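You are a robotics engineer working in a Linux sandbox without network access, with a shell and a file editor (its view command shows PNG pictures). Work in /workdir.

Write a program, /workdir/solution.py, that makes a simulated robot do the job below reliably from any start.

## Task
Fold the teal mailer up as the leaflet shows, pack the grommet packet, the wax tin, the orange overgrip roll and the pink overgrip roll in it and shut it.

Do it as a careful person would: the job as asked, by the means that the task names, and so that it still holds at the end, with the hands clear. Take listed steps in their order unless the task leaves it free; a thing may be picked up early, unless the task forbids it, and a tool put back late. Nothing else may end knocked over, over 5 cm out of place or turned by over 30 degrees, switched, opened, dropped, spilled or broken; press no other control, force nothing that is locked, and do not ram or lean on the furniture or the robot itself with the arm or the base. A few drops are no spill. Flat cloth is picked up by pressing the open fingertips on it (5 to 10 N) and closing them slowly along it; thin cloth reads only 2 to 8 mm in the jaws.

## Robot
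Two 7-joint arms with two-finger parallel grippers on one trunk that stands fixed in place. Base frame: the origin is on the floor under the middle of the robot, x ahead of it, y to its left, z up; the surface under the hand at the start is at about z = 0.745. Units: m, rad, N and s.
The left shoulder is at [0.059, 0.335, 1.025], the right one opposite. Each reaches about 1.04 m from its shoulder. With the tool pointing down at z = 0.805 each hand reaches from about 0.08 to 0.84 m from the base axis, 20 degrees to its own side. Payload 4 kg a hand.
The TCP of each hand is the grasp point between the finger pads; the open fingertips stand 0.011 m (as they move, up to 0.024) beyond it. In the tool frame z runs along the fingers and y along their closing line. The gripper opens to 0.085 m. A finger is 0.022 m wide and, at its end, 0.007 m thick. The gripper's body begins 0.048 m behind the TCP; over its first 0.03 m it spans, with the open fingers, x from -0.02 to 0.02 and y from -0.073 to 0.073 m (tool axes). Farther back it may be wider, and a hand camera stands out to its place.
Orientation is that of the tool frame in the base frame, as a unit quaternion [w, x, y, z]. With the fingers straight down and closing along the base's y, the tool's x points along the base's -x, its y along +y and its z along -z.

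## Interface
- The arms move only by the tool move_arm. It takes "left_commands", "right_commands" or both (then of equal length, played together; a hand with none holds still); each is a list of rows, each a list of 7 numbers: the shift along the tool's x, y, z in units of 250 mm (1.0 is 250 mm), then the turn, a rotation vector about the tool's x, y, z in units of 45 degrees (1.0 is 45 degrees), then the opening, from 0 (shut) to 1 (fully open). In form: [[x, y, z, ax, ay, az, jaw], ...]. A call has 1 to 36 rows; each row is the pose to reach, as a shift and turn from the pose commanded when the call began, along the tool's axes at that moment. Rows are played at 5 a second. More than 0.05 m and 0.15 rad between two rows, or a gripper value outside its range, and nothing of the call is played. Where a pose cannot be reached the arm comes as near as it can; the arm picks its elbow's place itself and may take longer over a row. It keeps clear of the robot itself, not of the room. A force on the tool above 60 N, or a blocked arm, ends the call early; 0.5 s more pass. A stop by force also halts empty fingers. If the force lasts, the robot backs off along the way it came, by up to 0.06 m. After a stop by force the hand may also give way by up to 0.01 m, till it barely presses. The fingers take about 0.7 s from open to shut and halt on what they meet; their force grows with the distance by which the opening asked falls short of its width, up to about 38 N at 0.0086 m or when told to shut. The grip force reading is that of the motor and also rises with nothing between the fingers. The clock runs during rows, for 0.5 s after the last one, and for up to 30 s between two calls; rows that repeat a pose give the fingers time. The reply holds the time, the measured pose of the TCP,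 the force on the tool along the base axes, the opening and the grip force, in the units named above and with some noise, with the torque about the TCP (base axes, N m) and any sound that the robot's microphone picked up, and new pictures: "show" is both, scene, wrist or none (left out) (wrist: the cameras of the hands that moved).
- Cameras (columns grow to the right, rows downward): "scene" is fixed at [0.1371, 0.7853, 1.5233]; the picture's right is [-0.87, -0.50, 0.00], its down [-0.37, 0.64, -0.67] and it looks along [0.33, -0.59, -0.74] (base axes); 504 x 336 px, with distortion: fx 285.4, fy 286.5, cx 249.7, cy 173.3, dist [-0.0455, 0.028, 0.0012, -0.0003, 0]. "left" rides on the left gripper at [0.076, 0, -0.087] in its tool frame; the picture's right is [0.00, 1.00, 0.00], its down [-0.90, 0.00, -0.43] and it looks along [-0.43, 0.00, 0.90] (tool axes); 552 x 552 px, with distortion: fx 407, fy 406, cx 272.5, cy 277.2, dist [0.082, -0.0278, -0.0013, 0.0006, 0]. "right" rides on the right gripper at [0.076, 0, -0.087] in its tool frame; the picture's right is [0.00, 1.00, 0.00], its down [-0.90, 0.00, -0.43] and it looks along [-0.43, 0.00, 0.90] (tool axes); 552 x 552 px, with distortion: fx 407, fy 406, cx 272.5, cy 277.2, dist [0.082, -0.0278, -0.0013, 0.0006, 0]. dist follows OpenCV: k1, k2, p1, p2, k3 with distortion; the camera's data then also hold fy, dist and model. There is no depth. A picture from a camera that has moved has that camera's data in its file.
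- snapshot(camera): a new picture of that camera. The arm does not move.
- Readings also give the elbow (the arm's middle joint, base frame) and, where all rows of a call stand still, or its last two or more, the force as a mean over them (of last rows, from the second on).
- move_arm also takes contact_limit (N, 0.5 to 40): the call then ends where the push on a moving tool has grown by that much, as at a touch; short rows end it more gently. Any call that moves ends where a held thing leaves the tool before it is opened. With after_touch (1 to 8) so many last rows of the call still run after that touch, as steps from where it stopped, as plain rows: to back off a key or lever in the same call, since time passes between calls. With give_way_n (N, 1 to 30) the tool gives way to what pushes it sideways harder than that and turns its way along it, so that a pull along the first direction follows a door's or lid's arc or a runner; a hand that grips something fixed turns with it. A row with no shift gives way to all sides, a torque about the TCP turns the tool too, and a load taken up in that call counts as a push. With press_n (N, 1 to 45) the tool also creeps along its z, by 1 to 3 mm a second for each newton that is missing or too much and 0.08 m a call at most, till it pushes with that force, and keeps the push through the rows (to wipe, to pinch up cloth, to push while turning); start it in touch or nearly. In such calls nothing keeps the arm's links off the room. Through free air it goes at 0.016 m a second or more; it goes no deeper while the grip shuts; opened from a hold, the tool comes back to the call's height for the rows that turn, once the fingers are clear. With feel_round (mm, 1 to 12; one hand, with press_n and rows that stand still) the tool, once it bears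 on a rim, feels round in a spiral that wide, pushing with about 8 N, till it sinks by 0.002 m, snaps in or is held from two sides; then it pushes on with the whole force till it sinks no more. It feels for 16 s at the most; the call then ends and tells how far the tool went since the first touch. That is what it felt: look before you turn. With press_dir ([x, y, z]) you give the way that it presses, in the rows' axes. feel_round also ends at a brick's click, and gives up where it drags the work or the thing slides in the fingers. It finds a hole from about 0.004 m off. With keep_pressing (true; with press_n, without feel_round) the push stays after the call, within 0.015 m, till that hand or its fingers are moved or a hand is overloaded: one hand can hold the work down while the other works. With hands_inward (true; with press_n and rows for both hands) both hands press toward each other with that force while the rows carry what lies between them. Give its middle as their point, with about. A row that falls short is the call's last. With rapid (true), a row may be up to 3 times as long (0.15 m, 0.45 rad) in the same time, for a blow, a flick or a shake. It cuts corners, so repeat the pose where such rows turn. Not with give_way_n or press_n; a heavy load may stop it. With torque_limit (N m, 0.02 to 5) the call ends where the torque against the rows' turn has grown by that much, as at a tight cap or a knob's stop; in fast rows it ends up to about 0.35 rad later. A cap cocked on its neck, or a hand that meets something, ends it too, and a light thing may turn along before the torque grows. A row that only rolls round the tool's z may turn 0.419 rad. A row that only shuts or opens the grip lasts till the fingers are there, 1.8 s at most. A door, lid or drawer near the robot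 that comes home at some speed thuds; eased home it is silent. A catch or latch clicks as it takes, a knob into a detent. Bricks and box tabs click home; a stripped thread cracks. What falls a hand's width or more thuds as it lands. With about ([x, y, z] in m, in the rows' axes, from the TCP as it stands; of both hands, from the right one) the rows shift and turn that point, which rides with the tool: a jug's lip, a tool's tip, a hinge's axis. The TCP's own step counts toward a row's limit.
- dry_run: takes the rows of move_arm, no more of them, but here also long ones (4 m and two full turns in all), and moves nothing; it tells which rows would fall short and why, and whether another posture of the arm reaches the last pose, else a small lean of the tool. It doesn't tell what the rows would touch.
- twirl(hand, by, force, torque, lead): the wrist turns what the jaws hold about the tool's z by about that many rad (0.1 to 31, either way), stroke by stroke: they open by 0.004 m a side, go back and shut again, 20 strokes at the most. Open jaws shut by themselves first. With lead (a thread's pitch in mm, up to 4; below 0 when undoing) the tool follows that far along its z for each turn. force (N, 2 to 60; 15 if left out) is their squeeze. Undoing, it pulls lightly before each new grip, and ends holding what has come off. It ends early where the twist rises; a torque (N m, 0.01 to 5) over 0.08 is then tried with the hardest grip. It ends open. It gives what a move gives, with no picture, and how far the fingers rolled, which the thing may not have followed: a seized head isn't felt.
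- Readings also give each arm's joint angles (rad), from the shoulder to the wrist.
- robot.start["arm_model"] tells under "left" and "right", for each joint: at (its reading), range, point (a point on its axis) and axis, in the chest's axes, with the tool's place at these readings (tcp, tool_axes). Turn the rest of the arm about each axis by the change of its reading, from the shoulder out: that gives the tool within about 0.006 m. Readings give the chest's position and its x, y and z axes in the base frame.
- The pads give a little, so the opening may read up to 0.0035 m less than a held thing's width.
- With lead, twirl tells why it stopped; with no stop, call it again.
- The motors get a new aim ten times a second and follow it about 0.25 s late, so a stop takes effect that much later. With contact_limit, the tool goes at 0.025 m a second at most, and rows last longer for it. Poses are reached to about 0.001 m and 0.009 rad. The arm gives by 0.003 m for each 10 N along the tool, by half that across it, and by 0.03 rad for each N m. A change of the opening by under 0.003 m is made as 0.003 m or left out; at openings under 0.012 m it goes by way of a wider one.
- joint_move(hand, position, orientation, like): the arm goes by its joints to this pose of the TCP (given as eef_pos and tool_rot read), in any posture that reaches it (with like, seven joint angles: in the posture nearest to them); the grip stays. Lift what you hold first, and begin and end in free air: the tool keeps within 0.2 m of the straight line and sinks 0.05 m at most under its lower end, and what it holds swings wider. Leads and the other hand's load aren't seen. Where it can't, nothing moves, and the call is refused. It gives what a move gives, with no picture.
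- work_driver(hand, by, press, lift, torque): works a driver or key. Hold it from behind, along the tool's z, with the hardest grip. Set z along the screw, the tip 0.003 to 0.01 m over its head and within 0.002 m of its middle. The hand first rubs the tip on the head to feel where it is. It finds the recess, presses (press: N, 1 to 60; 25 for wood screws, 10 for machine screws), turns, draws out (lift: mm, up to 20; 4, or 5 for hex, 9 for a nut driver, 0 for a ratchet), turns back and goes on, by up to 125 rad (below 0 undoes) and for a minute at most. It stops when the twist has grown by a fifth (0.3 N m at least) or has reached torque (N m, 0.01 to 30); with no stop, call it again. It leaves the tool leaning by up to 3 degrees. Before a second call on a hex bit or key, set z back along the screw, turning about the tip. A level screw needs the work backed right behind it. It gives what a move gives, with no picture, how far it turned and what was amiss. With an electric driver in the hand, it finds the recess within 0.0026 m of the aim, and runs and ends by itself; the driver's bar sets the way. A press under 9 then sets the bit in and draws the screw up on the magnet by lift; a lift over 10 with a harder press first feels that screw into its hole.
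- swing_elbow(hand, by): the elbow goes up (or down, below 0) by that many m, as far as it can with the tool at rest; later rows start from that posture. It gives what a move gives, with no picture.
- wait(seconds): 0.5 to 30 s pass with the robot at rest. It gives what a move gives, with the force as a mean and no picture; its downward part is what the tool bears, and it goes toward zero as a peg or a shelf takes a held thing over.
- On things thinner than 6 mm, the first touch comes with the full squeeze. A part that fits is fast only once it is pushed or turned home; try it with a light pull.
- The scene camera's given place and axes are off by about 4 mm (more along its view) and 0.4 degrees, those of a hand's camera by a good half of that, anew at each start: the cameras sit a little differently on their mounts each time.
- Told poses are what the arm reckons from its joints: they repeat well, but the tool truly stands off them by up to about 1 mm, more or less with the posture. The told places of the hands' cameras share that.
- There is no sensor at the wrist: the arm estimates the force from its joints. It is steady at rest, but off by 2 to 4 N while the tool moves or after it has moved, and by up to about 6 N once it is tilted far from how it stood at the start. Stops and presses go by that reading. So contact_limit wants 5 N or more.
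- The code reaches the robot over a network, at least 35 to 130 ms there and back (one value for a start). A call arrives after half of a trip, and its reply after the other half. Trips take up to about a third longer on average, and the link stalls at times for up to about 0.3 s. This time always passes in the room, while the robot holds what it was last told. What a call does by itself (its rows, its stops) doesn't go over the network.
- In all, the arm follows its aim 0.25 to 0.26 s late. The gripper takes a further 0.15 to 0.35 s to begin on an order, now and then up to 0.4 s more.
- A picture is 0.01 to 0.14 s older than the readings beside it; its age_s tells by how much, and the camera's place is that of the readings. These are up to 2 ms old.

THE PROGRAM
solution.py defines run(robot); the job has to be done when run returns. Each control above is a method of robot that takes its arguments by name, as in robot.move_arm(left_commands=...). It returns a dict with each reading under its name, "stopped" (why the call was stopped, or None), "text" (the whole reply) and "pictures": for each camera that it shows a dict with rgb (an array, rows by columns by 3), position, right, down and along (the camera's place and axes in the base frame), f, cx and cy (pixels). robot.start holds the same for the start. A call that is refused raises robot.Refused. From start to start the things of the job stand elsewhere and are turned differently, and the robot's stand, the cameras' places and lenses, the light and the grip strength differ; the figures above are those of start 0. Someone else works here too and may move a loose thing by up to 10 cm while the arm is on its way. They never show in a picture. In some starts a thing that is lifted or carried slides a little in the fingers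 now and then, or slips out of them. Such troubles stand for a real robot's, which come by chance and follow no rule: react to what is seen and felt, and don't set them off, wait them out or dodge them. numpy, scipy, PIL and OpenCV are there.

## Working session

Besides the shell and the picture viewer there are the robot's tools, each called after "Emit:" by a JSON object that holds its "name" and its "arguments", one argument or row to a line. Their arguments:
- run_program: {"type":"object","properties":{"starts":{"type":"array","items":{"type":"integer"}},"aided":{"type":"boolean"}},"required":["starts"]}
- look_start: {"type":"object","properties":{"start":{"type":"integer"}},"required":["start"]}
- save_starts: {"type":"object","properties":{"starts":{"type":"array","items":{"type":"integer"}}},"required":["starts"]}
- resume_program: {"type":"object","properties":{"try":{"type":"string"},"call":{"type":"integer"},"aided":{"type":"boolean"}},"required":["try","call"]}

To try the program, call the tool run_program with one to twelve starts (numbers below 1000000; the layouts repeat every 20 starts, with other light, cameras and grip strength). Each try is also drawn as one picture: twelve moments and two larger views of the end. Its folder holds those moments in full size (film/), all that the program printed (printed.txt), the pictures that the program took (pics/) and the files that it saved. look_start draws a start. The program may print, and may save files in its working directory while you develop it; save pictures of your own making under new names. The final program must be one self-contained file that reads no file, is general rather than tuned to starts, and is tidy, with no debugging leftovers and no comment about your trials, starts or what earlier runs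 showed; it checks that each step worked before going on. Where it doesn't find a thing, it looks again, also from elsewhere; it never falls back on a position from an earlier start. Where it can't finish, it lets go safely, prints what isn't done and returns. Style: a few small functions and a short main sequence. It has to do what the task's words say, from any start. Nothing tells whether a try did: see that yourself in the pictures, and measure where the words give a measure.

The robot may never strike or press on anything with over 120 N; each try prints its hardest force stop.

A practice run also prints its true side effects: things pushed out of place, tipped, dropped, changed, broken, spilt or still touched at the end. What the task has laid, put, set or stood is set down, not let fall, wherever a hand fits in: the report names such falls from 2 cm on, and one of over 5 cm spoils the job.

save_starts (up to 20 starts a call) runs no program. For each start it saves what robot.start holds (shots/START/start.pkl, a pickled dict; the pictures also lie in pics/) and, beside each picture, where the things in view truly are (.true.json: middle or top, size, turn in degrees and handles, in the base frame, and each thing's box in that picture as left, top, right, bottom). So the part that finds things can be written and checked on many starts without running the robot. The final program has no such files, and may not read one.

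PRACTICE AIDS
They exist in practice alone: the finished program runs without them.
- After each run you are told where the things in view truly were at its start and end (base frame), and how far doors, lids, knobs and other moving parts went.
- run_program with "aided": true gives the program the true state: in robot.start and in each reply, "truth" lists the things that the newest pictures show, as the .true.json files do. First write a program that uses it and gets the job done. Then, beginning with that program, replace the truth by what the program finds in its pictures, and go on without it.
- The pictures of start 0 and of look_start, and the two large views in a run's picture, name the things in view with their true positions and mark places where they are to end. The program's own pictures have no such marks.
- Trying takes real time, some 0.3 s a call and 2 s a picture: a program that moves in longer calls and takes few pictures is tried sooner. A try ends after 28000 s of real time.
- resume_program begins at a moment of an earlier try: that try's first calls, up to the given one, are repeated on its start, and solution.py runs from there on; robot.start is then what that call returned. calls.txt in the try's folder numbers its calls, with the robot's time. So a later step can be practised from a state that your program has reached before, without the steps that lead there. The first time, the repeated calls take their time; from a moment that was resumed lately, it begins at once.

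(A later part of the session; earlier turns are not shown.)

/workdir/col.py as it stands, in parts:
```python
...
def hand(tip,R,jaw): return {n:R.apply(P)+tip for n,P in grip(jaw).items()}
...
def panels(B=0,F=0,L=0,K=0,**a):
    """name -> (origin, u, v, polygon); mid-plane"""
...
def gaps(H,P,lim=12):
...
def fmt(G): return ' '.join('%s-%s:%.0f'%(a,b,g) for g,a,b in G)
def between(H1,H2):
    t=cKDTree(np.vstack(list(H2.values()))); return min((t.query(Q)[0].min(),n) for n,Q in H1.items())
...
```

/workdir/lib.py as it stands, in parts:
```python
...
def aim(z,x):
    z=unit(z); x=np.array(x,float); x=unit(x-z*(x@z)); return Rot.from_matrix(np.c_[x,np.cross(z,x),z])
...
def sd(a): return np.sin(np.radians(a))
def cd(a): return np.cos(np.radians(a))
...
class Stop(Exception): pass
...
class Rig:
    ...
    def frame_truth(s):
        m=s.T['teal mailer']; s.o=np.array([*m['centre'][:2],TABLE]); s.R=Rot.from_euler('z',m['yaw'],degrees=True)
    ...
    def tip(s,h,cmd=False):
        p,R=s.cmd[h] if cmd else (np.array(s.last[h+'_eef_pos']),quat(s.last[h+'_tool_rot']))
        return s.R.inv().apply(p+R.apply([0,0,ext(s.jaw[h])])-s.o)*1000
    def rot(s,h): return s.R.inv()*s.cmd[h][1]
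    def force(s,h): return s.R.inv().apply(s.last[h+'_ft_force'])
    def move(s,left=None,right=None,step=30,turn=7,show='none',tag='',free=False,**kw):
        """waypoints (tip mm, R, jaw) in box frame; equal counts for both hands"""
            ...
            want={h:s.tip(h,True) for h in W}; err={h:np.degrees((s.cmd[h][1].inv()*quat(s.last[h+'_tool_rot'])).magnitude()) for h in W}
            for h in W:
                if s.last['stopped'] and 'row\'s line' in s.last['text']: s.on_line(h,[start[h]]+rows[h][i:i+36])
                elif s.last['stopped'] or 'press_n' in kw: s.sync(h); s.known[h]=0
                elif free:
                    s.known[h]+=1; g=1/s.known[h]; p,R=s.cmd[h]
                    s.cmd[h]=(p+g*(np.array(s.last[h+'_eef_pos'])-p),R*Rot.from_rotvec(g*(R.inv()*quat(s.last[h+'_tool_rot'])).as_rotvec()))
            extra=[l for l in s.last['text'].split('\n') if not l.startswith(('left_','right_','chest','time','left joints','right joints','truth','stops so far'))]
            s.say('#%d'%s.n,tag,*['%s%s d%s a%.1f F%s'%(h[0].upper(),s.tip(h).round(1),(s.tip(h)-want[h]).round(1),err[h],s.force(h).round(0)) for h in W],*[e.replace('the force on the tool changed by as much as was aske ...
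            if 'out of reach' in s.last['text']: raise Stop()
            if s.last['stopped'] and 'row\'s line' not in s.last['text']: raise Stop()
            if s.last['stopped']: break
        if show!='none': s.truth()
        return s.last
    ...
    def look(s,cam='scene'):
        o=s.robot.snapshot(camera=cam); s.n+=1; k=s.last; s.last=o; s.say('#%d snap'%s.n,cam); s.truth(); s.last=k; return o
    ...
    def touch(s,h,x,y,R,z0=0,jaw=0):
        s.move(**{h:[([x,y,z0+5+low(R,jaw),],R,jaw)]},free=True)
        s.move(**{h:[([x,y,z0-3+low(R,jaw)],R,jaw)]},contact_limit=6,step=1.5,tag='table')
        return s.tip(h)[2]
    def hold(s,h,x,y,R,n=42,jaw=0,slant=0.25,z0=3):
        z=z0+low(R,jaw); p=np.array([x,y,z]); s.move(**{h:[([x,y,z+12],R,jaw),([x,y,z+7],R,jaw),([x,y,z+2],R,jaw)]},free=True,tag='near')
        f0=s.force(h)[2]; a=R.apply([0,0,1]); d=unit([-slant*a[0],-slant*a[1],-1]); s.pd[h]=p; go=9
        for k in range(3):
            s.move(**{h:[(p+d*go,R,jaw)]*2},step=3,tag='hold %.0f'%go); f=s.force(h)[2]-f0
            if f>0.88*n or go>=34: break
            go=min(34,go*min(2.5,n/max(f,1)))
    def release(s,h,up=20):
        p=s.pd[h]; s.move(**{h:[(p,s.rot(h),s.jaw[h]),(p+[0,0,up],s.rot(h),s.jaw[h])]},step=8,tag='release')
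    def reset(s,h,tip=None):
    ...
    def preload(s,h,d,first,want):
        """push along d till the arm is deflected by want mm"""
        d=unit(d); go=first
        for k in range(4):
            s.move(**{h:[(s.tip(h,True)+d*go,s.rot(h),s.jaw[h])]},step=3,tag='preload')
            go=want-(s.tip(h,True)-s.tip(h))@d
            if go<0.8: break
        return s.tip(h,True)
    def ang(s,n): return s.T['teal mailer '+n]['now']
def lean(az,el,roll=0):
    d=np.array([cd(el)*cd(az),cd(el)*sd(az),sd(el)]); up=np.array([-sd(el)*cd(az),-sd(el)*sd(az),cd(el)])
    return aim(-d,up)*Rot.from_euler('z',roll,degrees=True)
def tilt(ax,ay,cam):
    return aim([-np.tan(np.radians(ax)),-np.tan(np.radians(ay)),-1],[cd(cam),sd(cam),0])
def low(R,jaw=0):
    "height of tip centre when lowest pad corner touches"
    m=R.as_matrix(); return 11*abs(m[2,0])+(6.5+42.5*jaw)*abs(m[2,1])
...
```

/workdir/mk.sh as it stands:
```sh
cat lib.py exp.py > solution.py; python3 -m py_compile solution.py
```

```bash
cd /workdir && ./lg 22
```

```text
#11 L[-141.6 209.7 36] d[-6.7 -0.3 2] a0.6 F[-9 -0 2] 
#12 L[-160.7 209.5 5.7] d[0.2 -0.5 -0.4] a0.3 F[-0 -2 0] 
#13 L[-112.1 210.2 41.7] d[-0.3 0.2 0.8] a0.2 F[-1 -1 1]   ([0.457, 0.202, -92.0, 0) lW=79.6
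#14 L[-140.8 180 60.2] d[-0.2 0.5 1.2] a0.2 F[1 -3 -3] 
#15 release R[0.1 205.2 32.9] d[0.1 0.2 0.2] a0.2 F[-2 -2 -2] 
#16 R[-44.8 -43.7 49.5] d[0.2 -0.7 -0.5] a0.2 F[-3 -3 -2]   ([0.457, 0.202, -92.0, 0) lW=37.4
#18 hold 9 R[-45 -43.1 10.5] d[-1 1.4 6.5] a0.6 F[0 -3 9] 
#19 hold 22 R[-44.8 -42.9 10.3] d[-2.4 3.7 19.6] a1.8 F[5 -4 26] 
#20 hold 34 R[-44.8 -43 10.3] d[-3.7 5.5 30.9] a2.7 F[9 -5 42] 
#21 L[-107.9 179.9 17.5] d[0.8 0.4 -0.2] a0.3 F[-2 -2 -2]   ([0.457, 0.202, -92.0, 0) lW=37.4
#22 L[-107.1 179.5 18.6] d[1.6 0 0.8] a0.4 F[1 -3 -1]   ([0.457, 0.202, -92.0, 0) lW=44.5
#23 L[-108.1 168.1 52.7] d[0.5 1 -2.7] a0.3 F[2 0 -7]   ([0.457, 0.203, -92.0, 0) B=16.0 L=3.7 lW=45.4
#24 L[-109.6 136.9 91.6] d[-0.1 1.4 -0.7] a0.4 F[-0 1 -6]   ([0.457, 0.203, -92.0, 0) B=42.2 F=0.8 L=2.5 lW=42.7
#25 L[-112.4 94.8 111.4] d[-0.5 1.1 -0.4] a0.6 F[-3 3 -6]   ([0.457, 0.203, -92.0, 0) B=68.1 F=0.8 L=2.0 lW=33.1
#26 L[-114.7 58.9 114.4] d[-1 1 -0.1] a0.4 F[-1 4 -4]   ([0.457, 0.203, -92.0, 0) B=88.5 F=0.8 L=1.5 lW=23.1
#27 L[-117 20.1 104.3] d[-1.6 1.3 0.4] a0.6 F[-4 2 -4]   ([0.457, 0.203, -92.0, 0) B=113.5 F=0.8 L=1.6 lW=1.1
#28 L[-115.8 -12.9 82.6] d[-2.1 1.6 1.8] a1.0 F[-4 2 -2]   ([0.457, 0.203, -92.0, 0) B=137.3 F=0.8 L=3.7 lW=-20.8 lbe=-4.2
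#29 L[-113.6 84.9 113.9] d[-1.2 0.1 0.3] a0.3 F[-3 -1 -3]   ([0.457, 0.203, -92.0, 0) B=74.2 F=0.7 L=0.9 lW=29.8 lbe=-1.1
#30 L[-112.1 85.2 113.4] d[0.2 0.6 -0.2] a0.3 F[1 1 -3]   ([0.457, 0.203, -92.0, 0) B=74.7 F=0.7 L=0.8 lW=12.7 lbe=-1.1
#31 L[-161.8 57.5 120.8] d[-0.1 0.4 -0.2] a0.4 F[-1 0 -2]   ([0.457, 0.203, -92.0, 0) B=62.3 F=0.7 L=0.8 lW=4.7 lbe=-1.1
#32 release R[-44.6 -43 32.7] d[0.4 0 -0.1] a0.1 F[-2 -2 -1] 
#33 snap scene  ([0.457, 0.203, -92.0, 0) B=62.1 F=0.7 L=0.7 lW=4.7 lbe=-1.1
```

```bash
cd /workdir
ls runs/024_start11/pics | head -50; python3 -c "
from PIL import Image
import glob
f=sorted(glob.glob('runs/024_start11/pics/*scene.png'))
im=[Image.open(x) for x in (f[-6],f[-1])]
W=Image.new('RGB',(1200,500))
for i,x in enumerate(im): W.paste(x.crop((100,50,400,300)).resize((600,500),Image.LANCZOS),(600*i,0))
W.save('v/a.png')"
```

```text
000_left.json
000_left.png
000_right.json
000_right.png
000_scene.json
000_scene.png
017_scene.json
017_scene.png
021_scene.json
021_scene.png
027_scene.json
027_scene.png
028_left.json
028_left.png
028_scene.json
028_scene.png
029_scene.json
029_scene.png
030_scene.json
030_scene.png
031_scene.json
031_scene.png
032_scene.json
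032_scene.png
033_scene.json
033_scene.png
034_scene.json
034_scene.png
035_scene.json
035_scene.png
036_scene.json
036_scene.png
037_scene.json
037_scene.png
039_scene.json
039_scene.png
```

View /workdir/v/a.png

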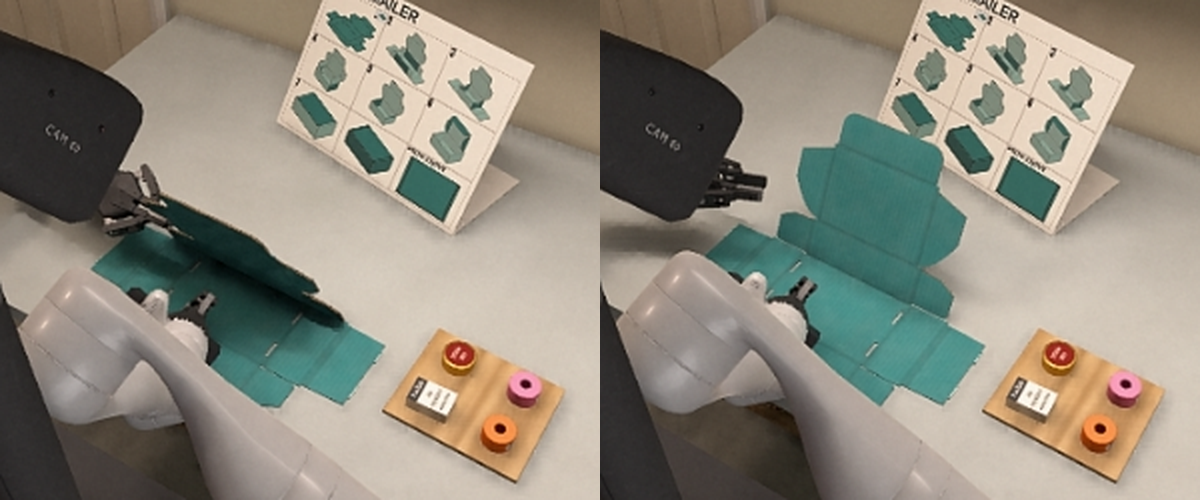

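```bash
cd /workdir && grep -l "F=1[0-9][0-9]" runs/*/log.txt; for d in $(grep -l "F=1[0-9][0-9]" runs/*/log.txt | head -2); do d=$(dirname $d); sed -n '/^def main/,$p' $d/solution.py | head -40; ./lg 25 $d | cut -c1-170; done
```

```text
(no output)
```

```bash
cd /workdir && grep -o "F=[0-9.]*" -H runs/*/log.txt | awk -F= '$2>15' | cut -d: -f1 | uniq -c; ls runs; for d in $(grep -o "F=[0-9.]*" -H runs/*/log.txt | awk -F= '$2>35' | cut -d: -f1 | uniq | tail -1); do d=$(dirname $d); sed -n '/^def \(main\|run\)/,$p' $d/solution.py | tail -25; ./lg 25 $d | cut -c1-170; done
```

```text
      3 runs/014_start11/log.txt
002_start0
003_start10
004_start16
005_start16
006_start16
007_start16
008_start16
009_start16
010_start16
011_start16
012_start11
013_start11
014_start11
015_start11
016_start11
017_start11
018_start11
019_start11
020_start11
021_start11
022_start11
023_start11
024_start11
    Rl=aim([0.3,0,-1],[0,-1,0]); V=aim([0,0,-1],[0,-1,0])
    dn=lambda h:[float(v) for v in r.cmd[h][1].inv().apply([0,0,-1])]
    r.move(left=[([-20,Y,5],Rl,0)]*4,press_n=30,keep_pressing=True,tag='hold')
    r.move(right=[([125,Y,80],V,0),([85,Y,80],V,0),([85,Y,45],V,0)],step=10,tag='over')
    P=lambda a:([100+45*cd(a)-9*sd(a),Y,1.5+45*sd(a)+2*cd(a)],V,0)
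    r.move(right=[P(a) for a in np.linspace(90,0,12)],step=6,tag='flat',show='scene')
    r.move(right=[([145,Y,20],V,0),([130,Y,75],V,0)],step=6,tag='up',show='scene')
    X=25
    r.move(left=[([-20,Y,80],Rl,0),([X,30,80],Rl,0),([X,30,9],Rl,0)],tag='over')
    r.move(left=[([X,30,6],Rl,0)]*6,press_n=45,press_dir=dn('left'),keep_pressing=True,tag='hold')
    Rr=aim([0,0.08,-1],[1,0,0])
    def G(y,z): # inner pad corner of outer finger at (y,z)
        return (np.array([X,y,z])+0.85*42.5*np.array([0,0.997,0.08]),Rr,0.85)
    r.move(right=[([X+100,-150,90],V,0),G(-140,30)],tag='over')
    for pre in (5,9):
        r.move(right=[G(-137,20),G(-137,1.0)],step=8,tag='down')
        r.move(right=[G(-123,1.0)],step=1,contact_limit=6,tag='touch edge')
        L=-(r.tip('right')[1]-0.85*42.5*0.997)-66.5
        arc=lambda a:G(-66.5-L*cd(a)+pre,1+L*sd(a))
        r.move(right=[arc(0)]*3,tag='load')
        for a1,a2 in ((0,10),(10,20),(20,30),(30,45)):
            r.move(right=[arc(a) for a in np.linspace(a1,a2,5)]+[arc(a2)]*2,step=3,tag='arc %d'%a2,show='scene')
            if F()<a2/3: break
        if F()>20: break
        r.move(right=[G(-140,25)],step=5,tag='away')
  ([0.457, 0.205, -92.0, 0) rfe=71.1
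#1 hold L[-16.4 -91.5 2.5] d[3.6 0.5 -2.5] a0.4 F[-1 -2 31]
#2 over R[85.3 -91.9 44.5] d[0.3 0.1 -0.5] a0.2 F[-1 -0 1]
#3 flat R[144.9 -91.7 3.6] d[-0.1 0.3 0.1] a0.2 F[-1 -2 2]  ([0.457, 0.205, -92.0, 0) 
#4 up R[129.9 -91.9 74.5] d[-0.1 0.1 -0.5] a0.2 F[1 -0 -1]  ([0.458, 0.205, -92.0, 0) rfe=24.9
#5 over L[23.9 28 3.1] d[-1.1 -2 -5.9] a0.5 F[-3 -2 12]
#6 hold L[23.9 28.1 2.6] d[-1.1 -1.9 -3.4] a0.2 F[-7 -10 45]
#7 over R[24.7 -103.4 32] d[-0.3 0.6 -0.9] a0.2 F[-1 -1 -0]
#8 down R[24.7 -100.6 3.4] d[-0.3 0.4 -0.5] a0.2 F[-0 -2 2]
#9 touch edge R[24.5 -92 3.2] d[-0.5 -5.1 -0.7] a0.7 F[1 -3 1] stopped in row 14 (right hand): touch
#10 load R[24.1 -91.3 3.8] d[-0.9 -4.2 -0.1] a0.5 F[0 -8 0]
#11 arc 10 R[24.2 -90.4 13] d[-0.8 -4.3 -1.5] a0.5 F[-0 -8 -1]  ([0.457, 0.205, -92.0, 0) F=8.4 rfe=24.9
#12 arc 20 R[25.4 -82.9 24.5] d[0.4 0.4 -0.4] a0.9 F[-0 -0 0]  ([0.458, 0.205, -92.0, 0) rfe=25.1
#13 away R[25.1 -103.9 27.5] d[0.1 0.1 -0.3] a0.9 F[-1 -1 0]
#14 down R[24.9 -100 4.4] d[-0.1 1 0.5] a0.8 F[-1 1 2]
#15 touch edge R[24.9 -91.6 4] d[-0.1 -4.6 0.1] a0.6 F[0 -3 2] stopped in row 14 (right hand): touch
#16 load R[24.7 -90.2 2.8] d[-0.3 -7.7 -1.1] a0.9 F[1 -11 2]
#17 arc 10 R[24.6 -89.5 11.6] d[-0.4 -7.9 -2.9] a0.8 F[1 -11 -1]  ([0.458, 0.205, -92.0, 0) F=7.8 rfe=25.1
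#18 arc 20 R[24.6 -86.7 21.8] d[-0.4 -7.8 -3] a0.8 F[1 -12 -1]  ([0.458, 0.205, -92.0, 0) F=17.8 rfe=25.1
#19 arc 30 R[24.9 -81.9 32.7] d[-0.1 -7.5 -1.7] a0.8 F[1 -12 0]  ([0.458, 0.205, -92.0, 0) F=28.4 rfe=25.1
#20 arc 45 R[24.3 -70.4 47.5] d[-0.7 -5.7 0.4] a0.8 F[3 -10 5]  ([0.459, 0.205, -92.0, 0) F=45.2 rfe=25.2
```

```bash
cd /workdir && cat >> lib.py <<'EOF'
CORN=np.array([[a*x,b*y,-h] for a in(-1,1) for b in(-1,1) for x,y,h in((11,6.5,0),(10,12.5,6))])
def on_face(P,n,R):
    "closed fingertip touching the face with normal n at P"
    return (P-n*(R.apply(CORN)@n).min(),R,0)
def slean(s,az,el,roll=0):
    "lean for the right side (s=1), mirrored for the left"
    return lean(az,el,roll) if s>0 else lean(180-az,el,-roll)
def ear_pose(s,e,wall,a,gap=0,u=42,v=27):
    "s side, e +1 back/-1 front"
    up=np.array([0,e*cd(wall),sd(wall)]); inn=np.array([0,-e*sd(wall),cd(wall)]); out=np.array([s,0,0.])
    w=out*cd(a)+inn*sd(a); n=out*sd(a)-inn*cd(a)
    P=np.array([100*s,66.5*e,1.5])+u*w+v*up+(1.5+gap)*n
    return on_face(P,n,slean(s,e*np.interp(a,[0,150],[55,-35]),np.interp(a,[0,150],[38,48])))
def side_pt(O,TI,d):
    "(x,z) on the inner wall's outer face, and its normal"
    v=lambda a:np.array([cd(a),sd(a)]); n=v(O+TI-90)
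    return np.array([103.2,1.5])+63.1*v(O)+6.7*v(O+TI/2)+d*v(O+TI)+1.5*n,n
def roll_pose(s,O,TI,el=None,w=None,d=33,gap=0,a=30,squeeze=0):
    P,n=side_pt(O,TI,d); Q=np.array([103.2,1.5])+a*np.array([cd(O),sd(O)])+1.5*np.array([sd(O),-cd(O)])
    if el is None: el=np.degrees(np.arctan2(Q[0]-P[0],P[1]-Q[1])); w=np.linalg.norm(P-Q)
    b=np.array([cd(el),sd(el)]); y=np.array([-sd(el),cd(el)])
    P=P+n*(gap-min(0,6.5*y@n,(12.5*y+6*b)@n)); c=P-y*w/2
    return ([s*c[0],0,c[1]],aim([-s*b[0],0,-b[1]],[0,-1,0]),max(0,w-squeeze)/85)
EOF
cat > t1.py <<'EOF'
from col import *
from lib import *
for s in(1,):
  for e,wall in((1,62),(1,72),(-1,72)):
    for a in(0,20,45,70,90,120,145):
        p=ear_pose(s,e,wall,a,0); H=hand(*p); k='rbe' if e>0 else 'rfe'
        P=panels(B=wall if e>0 else 62,F=72,**{k:a})
        print(e,wall,a,np.round(p[0]),fmt([g for g in gaps(H,P,14) if not(g[1] in('pad','back') and g[2]==k)]))
for O,TI,el,w in((35,18,40,10),(50,30,40,25),(70,45,38,50),(85,60,35,62),(90,75,None,0),(90,100,None,0),(90,140,None,0),(90,170,None,0),(90,180,None,0)):
    p=roll_pose(1,O,TI,el,w); H=hand(*p)
    print(O,TI,np.round(p[0]),round(p[2]*85),fmt(gaps(H,panels(B=62 if TI<90 else 90,F=72 if TI<90 else 90,be=80,fe=80,O=O,T=TI/2,I=TI/2),20)), between(H,hand([-20,-5,8],slean(-1,0,60,0),0)))
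EOF
python3 t1.py
```

```text
1 62 0 [142.  92.  19.] cam-rW:8 pad-table:10
1 62 20 [144.  78.  26.] 
1 62 45 [138.  61.  35.] 
1 62 70 [124.  48.  42.] 
1 62 90 [109.  42.  45.] 
1 62 120 [86. 43. 44.] 
1 62 145 [70. 52. 40.] 
1 72 0 [142.  87.  23.] cam-rW:2
1 72 20 [144.  73.  28.] 
1 72 45 [138.  55.  34.] 
1 72 70 [124.  41.  38.] 
1 72 90 [109.  35.  40.] 
1 72 120 [87. 36. 40.] 
1 72 145 [71. 45. 37.] 
-1 72 0 [142. -87.  23.] 
-1 72 20 [144. -73.  28.] 
-1 72 45 [138. -55.  34.] 
-1 72 70 [124. -41.  38.] 
-1 72 90 [109. -35.  40.] 
-1 72 120 [ 87. -36.  40.] 
-1 72 145 [ 71. -45.  37.] 
35 18 [193.   0.  57.] 10 back-rI:0 pad-rI:4 link-rI:15 (np.float64(190.13120711175378), 'back')
50 30 [167.   0.  78.] 25 back-rI:0 pad-rI:1 (np.float64(152.9720521968547), 'back')
70 45 [129.   0.  79.] 50 pad-rI:0 back-rI:4 pad-rT:18 pad-rO:18 (np.float64(105.83797947836933), 'back')
85 60 [97.  0. 65.] 62 pad-rI:0 pad-rfe:5 pad-rbe:7 pad-rO:7 back-rI:8 back-rfe:12 back-rbe:13 back-rO:16 (np.float64(80.62290124003013), 'back')
90 75 [86.  0. 56.] 61 pad-rfe:0 pad-rO:0 pad-rI:0 back-rfe:2 pad-rbe:5 back-rbe:8 back-rO:9 back-rI:9 (np.float64(75.35379153489022), 'link')
90 100 [85.  0. 48.] 51 pad-rbe:-6 pad-rfe:-6 pad-rO:0 pad-rI:0 back-rbe:2 back-rfe:2 back-rI:9 back-rO:9 box-rW:10 (np.float64(67.30485288843408), 'link')
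90 140 [90.  0. 37.] 32 pad-rO:-20 pad-rI:-20 pad-rbe:-6 pad-rfe:-6 back-rbe:1 back-rfe:1 back-rI:8 back-rO:8 box-rW:10 pad-rT:13 link-rI:14 link-rO:14 link-rT:15 link-rbe:17 link-rfe:17 back-rT:19 (np.float64(45.87546059025881), 'link')
90 170 [97.  0. 32.] 15 pad-rO:-11 pad-rI:-10 pad-rbe:-3 pad-rfe:-3 back-rbe:0 back-rfe:0 pad-rT:4 link-rI:6 link-rT:6 link-rO:6 back-rI:7 back-rO:7 box-rW:10 box-L:10 back-rT:11 link-rbe:16 link-rfe:16 (np.float64(32.75270422150079), 'link')
90 180 [100.   0.  32.] 10 pad-rO:-8 pad-rI:-8 back-rbe:-4 back-rfe:-4 pad-rbe:0 pad-rfe:0 pad-rT:1 link-rT:4 link-rI:5 link-rO:5 back-rI:6 back-rO:6 back-rT:7 box-L:10 box-rW:10 link-rbe:16 link-rfe:16 (np.float64(32.73961199707171), 'link')
```

```bash
cd /workdir && cat > t1.py <<'EOF'
from col import *
from lib import *
for wall in(58,74):
  for roll in(-40,-20,20,40):
    for a,gap in((0,15),(0,0),(20,0),(45,0)):
        s=e=1
        up=np.array([0,e*cd(wall),sd(wall)]); inn=np.array([0,-e*sd(wall),cd(wall)]); out=np.array([s,0,0.])
        w=out*cd(a)+inn*sd(a); n=out*sd(a)-inn*cd(a)
        P=np.array([100*s,66.5*e,1.5])+42*w+30*up+(1.5+gap)*n
        p=on_face(P,n,slean(s,e*np.interp(a,[0,150],[50,-35]),np.interp(a,[0,150],[35,48]),roll))
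        print(wall,roll,a,gap,fmt([g for g in gaps(hand(*p),panels(B=wall,F=72,rbe=a),14) if not(g[1] in('pad','back') and g[2]=='rbe')]))
EOF
python3 t1.py
```

```text
58 -40 0 15 pad-table:2 back-table:3 link-table:13
58 -40 0 0 link-rW:8 pad-table:10 back-table:11 link2-rW:14
58 -40 20 0 link-rW:3
58 -40 45 0 link-rW:11
58 -20 0 15 pad-table:2 back-table:4
58 -20 0 0 pad-table:10 back-table:12
58 -20 20 0 link-rW:10
58 -20 45 0 link-rW:11
58 20 0 15 pad-table:0 cam-rW:2 back-table:3
58 20 0 0 cam-rW:-2 pad-table:8 back-table:11
58 20 20 0 cam-rW:13
58 20 45 0 
58 40 0 15 pad-table:1 back-table:2 cam-rW:11 link-table:12
58 40 0 0 cam-rW:0 pad-table:9 back-table:10
58 40 20 0 cam-rW:2
58 40 45 0 cam-rW:11
74 -40 0 15 pad-table:13 back-table:14
74 -40 0 0 
74 -40 20 0 
74 -40 45 0 link-rW:6
74 -20 0 15 pad-table:12
74 -20 0 0 
74 -20 20 0 
74 -20 45 0 
74 20 0 15 pad-table:12
74 20 0 0 cam-rW:13
74 20 20 0 cam-rW:8
74 20 45 0 cam-rW:6
74 40 0 15 pad-table:13 back-table:14
74 40 0 0 
74 40 20 0 
74 40 45 0 cam-rW:4
```

```bash
cd /workdir && python3 - <<'EOF'
s=open('lib.py').read()
s=s.replace("slean(s,e*np.interp(a,[0,150],[55,-35]),np.interp(a,[0,150],[38,48])))","slean(s,e*np.interp(a,[0,150],[50,-35]),np.interp(a,[0,150],[35,48]),-20*e))").replace("gap=0,u=42,v=27","gap=0,u=42,v=31")
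s+='''
HAND={-1:'left',1:'right'}
def park(r,s):
    h=HAND[s]; r.move(**{h:[(r.tip(h,True)*[1,1,0]+[0,0,130],r.rot(h),0),([s*230,-60,190],tilt(s*15,0,-90),0)]},free=True,step=45,turn=8)
def hold_base(r,s,x=35,y=-5):
    h=HAND[s]; R=slean(s,0,62)
    r.move(**{h:[([s*(x+40),y,130],R,0),([s*x,y,45],R,0)]},free=True,step=45,turn=8); r.hold(h,s*x,y,R,42)
def front(r):
    V=tilt(0,0,-90); X=30
    R=slean(-1,0,55); r.move(left=[([-120,15,130],R,0),([15,20,45],R,0)],free=True,step=45,turn=8); r.hold('left',15,20,R,45)
    r.move(right=[([X+60,-145,120],V,0),([X,-144,30],V,0)],free=True)
    z=r.touch('right',X,-144,V)-0.3
    r.move(right=[([X,-143,z],V,0)]); y=r.preload('right',[0,1,0],14,9)[1]
    arc=lambda a,rad,dz=0,R=V:([X,y+61.5-rad*cd(a),rad*sd(a)-dz],R,0)
    r.move(right=[arc(a,61.5) for a in range(2,45,2)],show='scene')
    r.move(right=[arc(44,72),arc(25,80,8),arc(15,80,9)],step=8,show='scene')
    if r.ang('front wall')<12: raise Stop()
    r.move(right=[arc(a,67,10) for a in range(18,79,5)],show='scene')
    face=lambda a,gap=0:on_face(np.array([X,-66.5-50*cd(a)-(1.5+gap)*sd(a),1.5+50*sd(a)-(1.5+gap)*cd(a)]),np.array([0,-sd(a),-cd(a)]),tilt(min(20,(a-80)/1.5),0,-90))
    r.move(right=[face(a) for a in range(85,151,5)],show='scene')
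    r.move(right=[face(a) for a in range(140,79,-10)]+[face(70,5),face(65,20)],show='scene')
    r.release('left')
def ear(r,s,e):
    h=HAND[s]; wall=r.ang('back wall' if e>0 else 'front wall'); p=ear_pose(s,e,wall,0,10)
    r.move(**{h:[([s*230,p[0][1]+20*e,110],p[1],0),(p[0]+[s*45,15*e,15],p[1],0),p]},free=True,step=40,turn=8)
    r.move(**{h:[ear_pose(s,e,wall,a) for a in range(0,156,5)]},show='scene')
    p=ear_pose(s,e,wall,60,10)
    r.move(**{h:[ear_pose(s,e,wall,a) for a in range(145,64,-10)]+[p,(p[0]+[s*40,0,50],p[1],0)]},show='scene')
def side(r,s):
    h=HAND[s]; V=tilt(0,0,-90-90*s)
    r.move(**{h:[([s*252,0,120],V,0),([s*251,0,30],V,0)]},free=True,step=40,turn=8)
    z=r.touch(h,s*251,0,V)-0.3
    r.move(**{h:[([s*250,0,z],V,0)]}); x=abs(r.preload(h,[-s,0,0],11,6.5)[0])
    arc=lambda a,rad,dz=0:([s*(x-65+rad*cd(a)),0,rad*sd(a)-dz],V,0)
    r.move(**{h:[arc(a,65) for a in range(2,47,2)]},show='scene')
    r.move(**{h:[arc(46,76),arc(25,84,8),arc(12,84,9)]},step=8,show='scene')
    def edge(O,TI):
        P,n=side_pt(O,TI,61.5); return ([s*(P[0]+11-3),0,P[1]-10],V,0)
    def face(O,TI):
        P,n=side_pt(O,TI,51.5); return ([s*(P[0]+11-3),0,P[1]],V,0)
    r.move(**{h:[edge(O,TI) for O,TI in((2,13),(10,22),(18,28),(34,36),(48,42))]},step=6,show='scene')
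    r.move(**{h:[face(O,TI) for O,TI in((60,48),(70,52),(80,56))]},step=6,show='scene')
    r.move(**{h:[face(O,TI) for O,TI in((70,50),(52,38))]+[edge(40,22),([s*240,0,70],V,0)]},step=12,show='scene')
'''
open('lib.py','w').write(s)
EOF
cat > exp.py <<'EOF'
def main(robot):
    r=Rig(robot); r.frame_truth()
    r.move(left=[([-200,20,150],tilt(-30,0,-90),0)],right=[([20,-100,130],tilt(10,0,-90),0)],free=True,step=45,turn=8)
    front(r); r.look(); r.frame_truth()
    hold_base(r,-1); ear(r,1,-1); ear(r,1,1); park(r,1); r.release('left'); park(r,-1); r.look(); r.frame_truth()
    hold_base(r,1); ear(r,-1,-1); ear(r,-1,1)
    side(r,-1)
EOF
sh mk.sh
```

```text
(no output)
```

Emit:
{"name": "resume_program", "arguments": {
  "try": "024_start11",
  "call": 33,
  "aided": true
}}

```text
start 11: the program ran to its end; ended at 97 s after 15 calls; force stops 0; side effects: ml box is still touched; picture: runs/025_start11/film.png
truly, at the start (base frame, m): teal mailer middle [0.457, 0.202, 0.746], turned -92.0 degrees; grommet packet middle [0.446, -0.135, 0.765], turned 1.0 degrees; teal mailer inside top [0.461, 0.201, 0.748], turned -92.0 degrees; wax tin middle [0.529, -0.139, 0.764], turned -3.0 degrees; orange overgrip roll middle [0.441, -0.235, 0.767], turned -3.0 degrees; pink overgrip roll middle [0.525, -0.239, 0.767], turned 17.0 degrees; order board middle [0.485, -0.185, 0.749], turned -3.0 degrees; teal mailer back wall middle [0.555, 0.197, 0.746], turned to -0.0 degrees (shut 90.0, open 0.0); teal mailer left outer wall middle [0.462, 0.336, 0.746], turned to 0.0 degrees (shut 90.0, open 0.0); teal mailer left back ear middle [0.559, 0.327, 0.746], turned to 0.0 degrees (shut 90.0, open 0.0); teal mailer front wall middle [0.359,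 0.206, 0.746], turned to 0.0 degrees (shut 90.0, open 0.0); teal mailer left wall top middle [0.464, 0.371, 0.746], turned to 0.0 degrees (shut 90.0, open 0.0); teal mailer lid middle [0.651, 0.193, 0.746], turned to 0.0 degrees (shut 90.0, open 0.0); teal mailer left front ear middle [0.365, 0.335, 0.746], turned to -0.0 degrees (shut 90.0, open 0.0); teal mailer right outer wall middle [0.451, 0.067, 0.746], turned to 0.0 degrees (shut 90.0, open 0.0); teal mailer right back ear middle [0.548, 0.068, 0.746], turned to 0.0 degrees (shut 90.0, open 0.0)
truly, at the end (base frame, m): teal mailer middle [0.487, 0.202, 0.746], turned -90.0 degrees; teal mailer inside top [0.491, 0.202, 0.748], turned -90.0 degrees; orange overgrip roll middle [0.441, -0.235, 0.767], turned -3.0 degrees; pink overgrip roll middle [0.525, -0.239, 0.767], turned 17.0 degrees; teal mailer front wall middle [0.389, 0.202, 0.747], turned to 0.9 degrees (shut 90.0, open 0.0); teal mailer back wall middle [0.571, 0.201, 0.773], turned to 56.7 degrees (shut 90.0, open 0.0); teal mailer right front ear middle [0.39, 0.073, 0.747], turned to 0.0 degrees (shut 90.0, open 0.0); teal mailer left outer wall middle [0.488, 0.337, 0.747], turned to 0.0 degrees (shut 90.0, open 0.0); teal mailer right outer wall middle [0.486, 0.067, 0.746], turned to 0.0 degrees (shut 90.0, open 0.0); teal mailer left front ear middle [0.391, 0.332, 0.747], turned to 0.1 degrees (shut 90.0, open 0.0); teal mailer left back ear middle [0.571, 0.331, 0.771], turned to -1.1 degrees (shut 90.0, open 0.0); teal mailer right back ear middle [0.57, 0.072, 0.771], turned to -1.1 degrees (shut 90.0, open 0.0); teal mailer lid middle [0.623, 0.201, 0.854], turned to 0.4 degrees (shut 90.0, open 0.0); teal mailer left wall top middle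 [0.488, 0.372, 0.747], turned to 0.0 degrees (shut 90.0, open 0.0); teal mailer right wall top middle [0.486, 0.032, 0.747], turned to 0.0 degrees (shut 90.0, open 0.0); teal mailer left lid wing middle [0.623, 0.317, 0.856], turned to 4.5 degrees (shut 90.0, open 0.0)
truly, parts that move: teal mailer back wall turns from 90 (shut) to 0 (open) degrees: -0 at the start, -0 to 137.3 on the way, 56.7 at the end; teal mailer left outer wall turns from 90 (shut) to 0 (open) degrees: 0 at the start, 0 to 0.1 on the way, 0 at the end; teal mailer left back ear turns from 90 (shut) to 0 (open) degrees: 0 at the start, -4.2 to 0.1 on the way, -1.1 at the end; teal mailer front wall turns from 90 (shut) to 0 (open) degrees: 0 at the start, 0 to 0.9 on the way, 0.9 at the end; teal mailer left wall top turns from 90 (shut) to 0 (open) degrees: 0 at the start, 0 to 0 on the way, 0 at the end; teal mailer lid turns from 90 (shut) to 0 (open) degrees: 0 at the start, 0 to 3.7 on the way, 0.4 at the end; teal mailer left front ear turns from 90 (shut) to 0 (open) degrees: -0 at the start, -0 to 0.1 on the way, 0.1 at the end; teal mailer right outer wall turns from 90 (shut) to 0 (open) degrees: 0 at the start, 0 to 0 on the way, 0 at the end
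STOP
```

```bash
cd /workdir && ./lg 70 | cut -c1-200
```

```text
  ([0.457, 0.203, -92.0, 0) B=62.1 F=0.7 lW=4.7 lbe=-1.1
#1 L[-199.9 19.3 149.9] d[0.1 -0.7 -0.1] a0.5 F[-1 -1 -3] R[19.3 -100 130.4] d[-0.7 -0 0.4] a0.2 F[-0 -1 -0] 
#2 L[15.2 19.1 46] d[0.2 -0.9 1] a0.3 F[-0 -2 -2] 
#4 hold 9 L[14.5 19.7 8.7] d[0.7 -0.3 8.3] a0.3 F[-2 -5 15] 
#5 hold 22 L[14.5 19.7 8.6] d[2.7 -0.3 21.6] a1.0 F[-2 -9 44] 
#6 R[29.8 -144.8 30.3] d[-0.2 -0.8 0.3] a0.3 F[-1 -1 1] 
#7 R[29.3 -143.7 4.6] d[-0.7 0.3 -0.4] a0.2 F[-0 -1 1] 
#9 R[29.2 -142.1 0.7] d[-0.8 0.9 0.3] a0.2 F[-1 -2 3] 
#10 preload R[29.2 -131.9 0.9] d[-0.8 -2.9 0.5] a0.3 F[0 -6 4] 
#11 preload R[29.1 -125.2 0.9] d[-0.9 -2.3 0.5] a0.2 F[-1 -5 3] 
#12 preload R[29.2 -118.5 0.7] d[-0.8 -2.3 0.3] a0.2 F[-1 -5 4] 
#13 preload R[29.5 -112.5 0.9] d[-0.5 -3 0.5] a0.3 F[0 -6 4] 
#14 R[30.6 -92.3 42.1] d[0.6 -0.1 -0.7] a0.2 F[-1 -1 1]   ([0.487, 0.202, -90.0, 0) B=56.7 F=0.9 lbe=-1.1 rbe=-1.1
#15 R[30.7 -125.8 11.4] d[0.7 -0.5 -0.3] a0.2 F[-0 -1 1]   ([0.487, 0.202, -90.0, 0) B=56.7 F=0.9 lbe=-1.1 rbe=-1.1
```

```bash
cd /workdir && sed -n 1,14p runs/025_start11/log.txt | cut -c1-220; sed -n 1,12p runs/024_start11/log.txt | cut -c1-220; ls runs/025_start11/film
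```

```text
   TRUE ([0.457, 0.203, 0.746], -92.0, 0) B=62.1 F=0.7 lW=4.7 lbe=-1.1
#1  L[-199.9   19.3  149.9] d[ 0.1 -0.7 -0.1] a0.5 F[-1. -1. -3.] R[  19.3 -100.   130.4] d[-0.7 -0.   0.4] a0.2 F[-0. -1. -0.] 
#2  L[15.2 19.1 46. ] d[ 0.2 -0.9  1. ] a0.3 F[-0. -2. -2.] 
#3 near L[14.6 19.3 12.5] d[-0.4 -0.7  1.2] a0.3 F[-1. -2. -2.] 
#4 hold 9 L[14.5 19.7  8.7] d[ 0.7 -0.3  8.3] a0.3 F[-2. -5. 15.] 
#5 hold 22 L[14.5 19.7  8.6] d[ 2.7 -0.3 21.6] a1.0 F[-2. -9. 44.] 
#6  R[  29.8 -144.8   30.3] d[-0.2 -0.8  0.3] a0.3 F[-1. -1.  1.] 
#7  R[  29.3 -143.7    4.6] d[-0.7  0.3 -0.4] a0.2 F[-0. -1.  1.] 
#8 table R[  29.4 -142.5    0.7] d[-0.6  1.5  3.7] a0.3 F[ 0. -1.  3.] T
#9  R[  29.2 -142.1    0.7] d[-0.8  0.9  0.3] a0.2 F[-1. -2.  3.] 
#10 preload R[  29.2 -131.9    0.9] d[-0.8 -2.9  0.5] a0.3 F[ 0. -6.  4.] 
#11 preload R[  29.1 -125.2    0.9] d[-0.9 -2.3  0.5] a0.2 F[-1. -5.  3.] 
#12 preload R[  29.2 -118.5    0.7] d[-0.8 -2.3  0.3] a0.2 F[-1. -5.  4.] 
#13 preload R[  29.5 -112.5    0.9] d[-0.5 -3.   0.5] a0.3 F[ 0. -6.  4.] 
   TRUE ([0.457, 0.202, 0.746], -92.0, 0) 
#1  L[-160.5  209.9   20.2] d[ 0.5 -0.1  0.2] a0.3 F[-0. -1.  1.] R[  0.6 200.5  49.7] d[ 0.6  0.5 -0.3] a0.3 F[-2. -1. -2.] 
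#2 near R[  0.  204.9  14.7] d[ 0.  -0.1 -0. ] a0.1 F[-3. -2. -1.] 
#3 hold 9 R[  0.3 204.7  10.9] d[-0.8  1.2  7. ] a0.5 F[-1. -3.  5.] 
#4 hold 22 R[  0.3 204.8  10.3] d[-2.4  3.3 19.6] a1.5 F[ 3. -7. 19.] 
#5 hold 34 R[  0.3 204.7  10.3] d[-3.8  5.  30.9] a2.4 F[  6. -10.  30.] 
#6  L[-160.9  209.5    5.6] d[ 0.1 -0.5  0.6] a0.3 F[-1.  0. -0.] 
#7 table L[-161.1  210.7   -0.2] d[-0.1  0.7  2.8] a0.4 F[ 0. -1.  4.] 
#8  L[-160.   210.7   -0. ] d[0.  0.7 0.5] a0.3 F[-0. -1.  0.] 
#9 preload L[-154.5  209.9    0.2] d[-3.5 -0.1  0.7] a0.3 F[-5. -1.  0.] 
#10 preload L[-154.4  209.9    0.2] d[-5.5 -0.1  0.7] a0.5 F[-7. -1.  0.] 
#11  L[-141.6  209.7   36. ] d[-6.7 -0.3  2. ] a0.6 F[-9. -0.  2.] 
00_0s.png
01_13s.png
02_18s.png
03_31s.png
04_37s.png
05_50s.png
06_58s.png
07_72s.png
08_77s.png
09_89s.png
10_94s.png
11_97s.png
```

View /workdir/runs/025_start11/film.png

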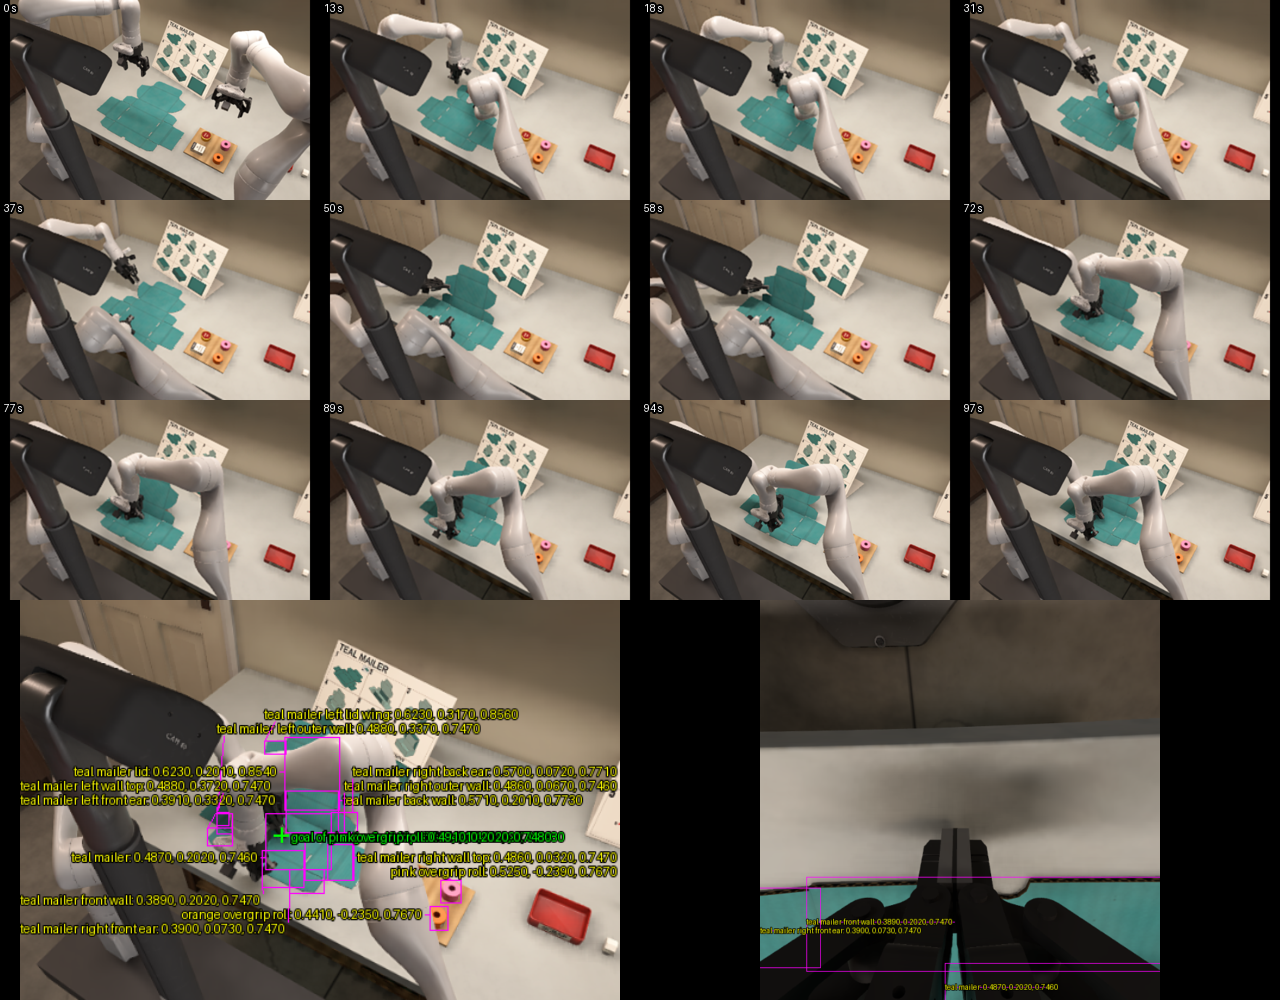

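```bash
cd /workdir && python3 - <<'EOF'
s=open('lib.py').read()
s=s.replace("""s.force(h).round(0)) for h in W],""","""s.force(h).round(0)) for h in W],*['hold%s'%s.force(h).round(0) for h in s.pd if h not in W],""")
s=s.replace("p=s.pd[h]; s.move(**{h:[(p,s.rot(h)","p=s.pd.pop(h); s.move(**{h:[(p,s.rot(h)")
s=s.replace("""    R=slean(-1,0,55); r.move(left=[([-120,15,130],R,0),([15,20,45],R,0)],free=True,step=45,turn=8); r.hold('left',15,20,R,45)
    r.move(right=[([X+60,-145,120],V,0),([X,-144,30],V,0)],free=True)
    z=r.touch('right',X,-144,V)-0.3
    r.move(right=[([X,-143,z],V,0)]); y""","""    R=slean(-1,0,55); r.move(left=[([-120,15,130],R,0),([15,20,45],R,0)],right=[([X+60,-145,120],V,0),([X,-144,30],V,0)],free=True,step=45,turn=8)
    z=r.touch('right',X,-144,V)-0.3
    r.move(right=[([X,-143,z],V,0)]); r.hold('left',15,20,R,45); y""")
s=s.replace("""        s.move(**{h:[([x,y,z0-3+low(R,jaw)],R,jaw)]},contact_limit=6,step=1.5,tag='table')""","""        s.move(**{h:[([x,y,z0-3+low(R,jaw)],R,jaw)]},step=2,tag='table')""")
open('lib.py','w').write(s)
EOF
sh mk.sh
```

```text
(no output)
```

Emit:
{"name": "resume_program", "arguments": {
  "try": "024_start11",
  "call": 33,
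  "aided": true
}}

```text
start 11: the program ran to its end; ended at 110 s after 21 calls; force stops 0; side effects: ml box is still touched; picture: runs/026_start11/film.png
truly, at the start (base frame, m): teal mailer middle [0.457, 0.202, 0.746], turned -92.0 degrees; grommet packet middle [0.446, -0.135, 0.765], turned 1.0 degrees; teal mailer inside top [0.461, 0.201, 0.748], turned -92.0 degrees; wax tin middle [0.529, -0.139, 0.764], turned -3.0 degrees; orange overgrip roll middle [0.441, -0.235, 0.767], turned -3.0 degrees; pink overgrip roll middle [0.525, -0.239, 0.767], turned 17.0 degrees; order board middle [0.485, -0.185, 0.749], turned -3.0 degrees; teal mailer back wall middle [0.555, 0.197, 0.746], turned to -0.0 degrees (shut 90.0, open 0.0); teal mailer left outer wall middle [0.462, 0.336, 0.746], turned to 0.0 degrees (shut 90.0, open 0.0); teal mailer left back ear middle [0.559, 0.327, 0.746], turned to 0.0 degrees (shut 90.0, open 0.0); teal mailer front wall middle [0.359, 0.206, 0.746], turned to 0.0 degrees (shut 90.0, open 0.0); teal mailer left wall top middle [0.464, 0.371, 0.746], turned to 0.0 degrees (shut 90.0, open 0.0); teal mailer lid middle [0.651, 0.193, 0.746], turned to 0.0 degrees (shut 90.0, open 0.0); teal mailer left front ear middle [0.365, 0.335, 0.746], turned to -0.0 degrees (shut 90.0, open 0.0); teal mailer right outer wall middle [0.451, 0.067, 0.746], turned to 0.0 degrees (shut 90.0, open 0.0); teal mailer right back ear middle [0.548, 0.068, 0.746], turned to 0.0 degrees (shut 90.0, open 0.0)
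truly, at the end (base frame, m): teal mailer middle [0.459, 0.203, 0.746], turned -92.0 degrees; grommet packet middle [0.446, -0.135, 0.765], turned 1.0 degrees; teal mailer inside top [0.463, 0.202, 0.748], turned -92.0 degrees; wax tin middle [0.529, -0.139, 0.764], turned -3.0 degrees; orange overgrip roll middle [0.441, -0.235, 0.767], turned -3.0 degrees; pink overgrip roll middle [0.525, -0.239, 0.767], turned 17.0 degrees; teal mailer front wall middle [0.382, 0.205, 0.776], turned to 71.1 degrees (shut 90.0, open 0.0); teal mailer left outer wall middle [0.464, 0.338, 0.747], turned to 0.1 degrees (shut 90.0, open 0.0); teal mailer back wall middle [0.541, 0.2, 0.774], turned to 61.5 degrees (shut 90.0, open 0.0); teal mailer left front ear middle [0.387, 0.335, 0.775], turned to -0.7 degrees (shut 90.0, open 0.0); teal mailer right front ear middle [0.378, 0.076, 0.775], turned to -0.7 degrees (shut 90.0, open 0.0); teal mailer left back ear middle [0.545, 0.329, 0.773], turned to -1.1 degrees (shut 90.0, open 0.0); teal mailer left wall top middle [0.465, 0.372, 0.747], turned to -0.1 degrees (shut 90.0, open 0.0); teal mailer left inner wall middle [0.466, 0.407, 0.747], turned to -0.0 degrees (shut 90.0, open 0.0); teal mailer right inner wall middle [0.452, -0.001, 0.747], turned to -0.0 degrees (shut 90.0, open 0.0); teal mailer lid middle [0.586, 0.198, 0.859], turned to 0.7 degrees (shut 90.0, open 0.0)
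truly, parts that move: teal mailer back wall turns from 90 (shut) to 0 (open) degrees: -0 at the start, -0 to 62.1 on the way, 61.5 at the end; teal mailer left outer wall turns from 90 (shut) to 0 (open) degrees: 0 at the start, 0 to 0.8 on the way, 0.1 at the end; teal mailer left back ear turns from 90 (shut) to 0 (open) degrees: 0 at the start, -1.1 to 0 on the way, -1.1 at the end; teal mailer front wall turns from 90 (shut) to 0 (open) degrees: 0 at the start, 0 to 141 on the way, 71.1 at the end; teal mailer left wall top turns from 90 (shut) to 0 (open) degrees: 0 at the start, -0.1 to 0 on the way, -0.1 at the end; teal mailer lid turns from 90 (shut) to 0 (open) degrees: 0 at the start, 0 to 0.7 on the way, 0.7 at the end; teal mailer left front ear turns from 90 (shut) to 0 (open) degrees: -0 at the start, -11.1 to 0.1 on the way, -0.7 at the end; teal mailer right outer wall turns from 90 (shut) to 0 (open) degrees: 0 at the start, 0 to 0 on the way, 0 at the end
STOP
```

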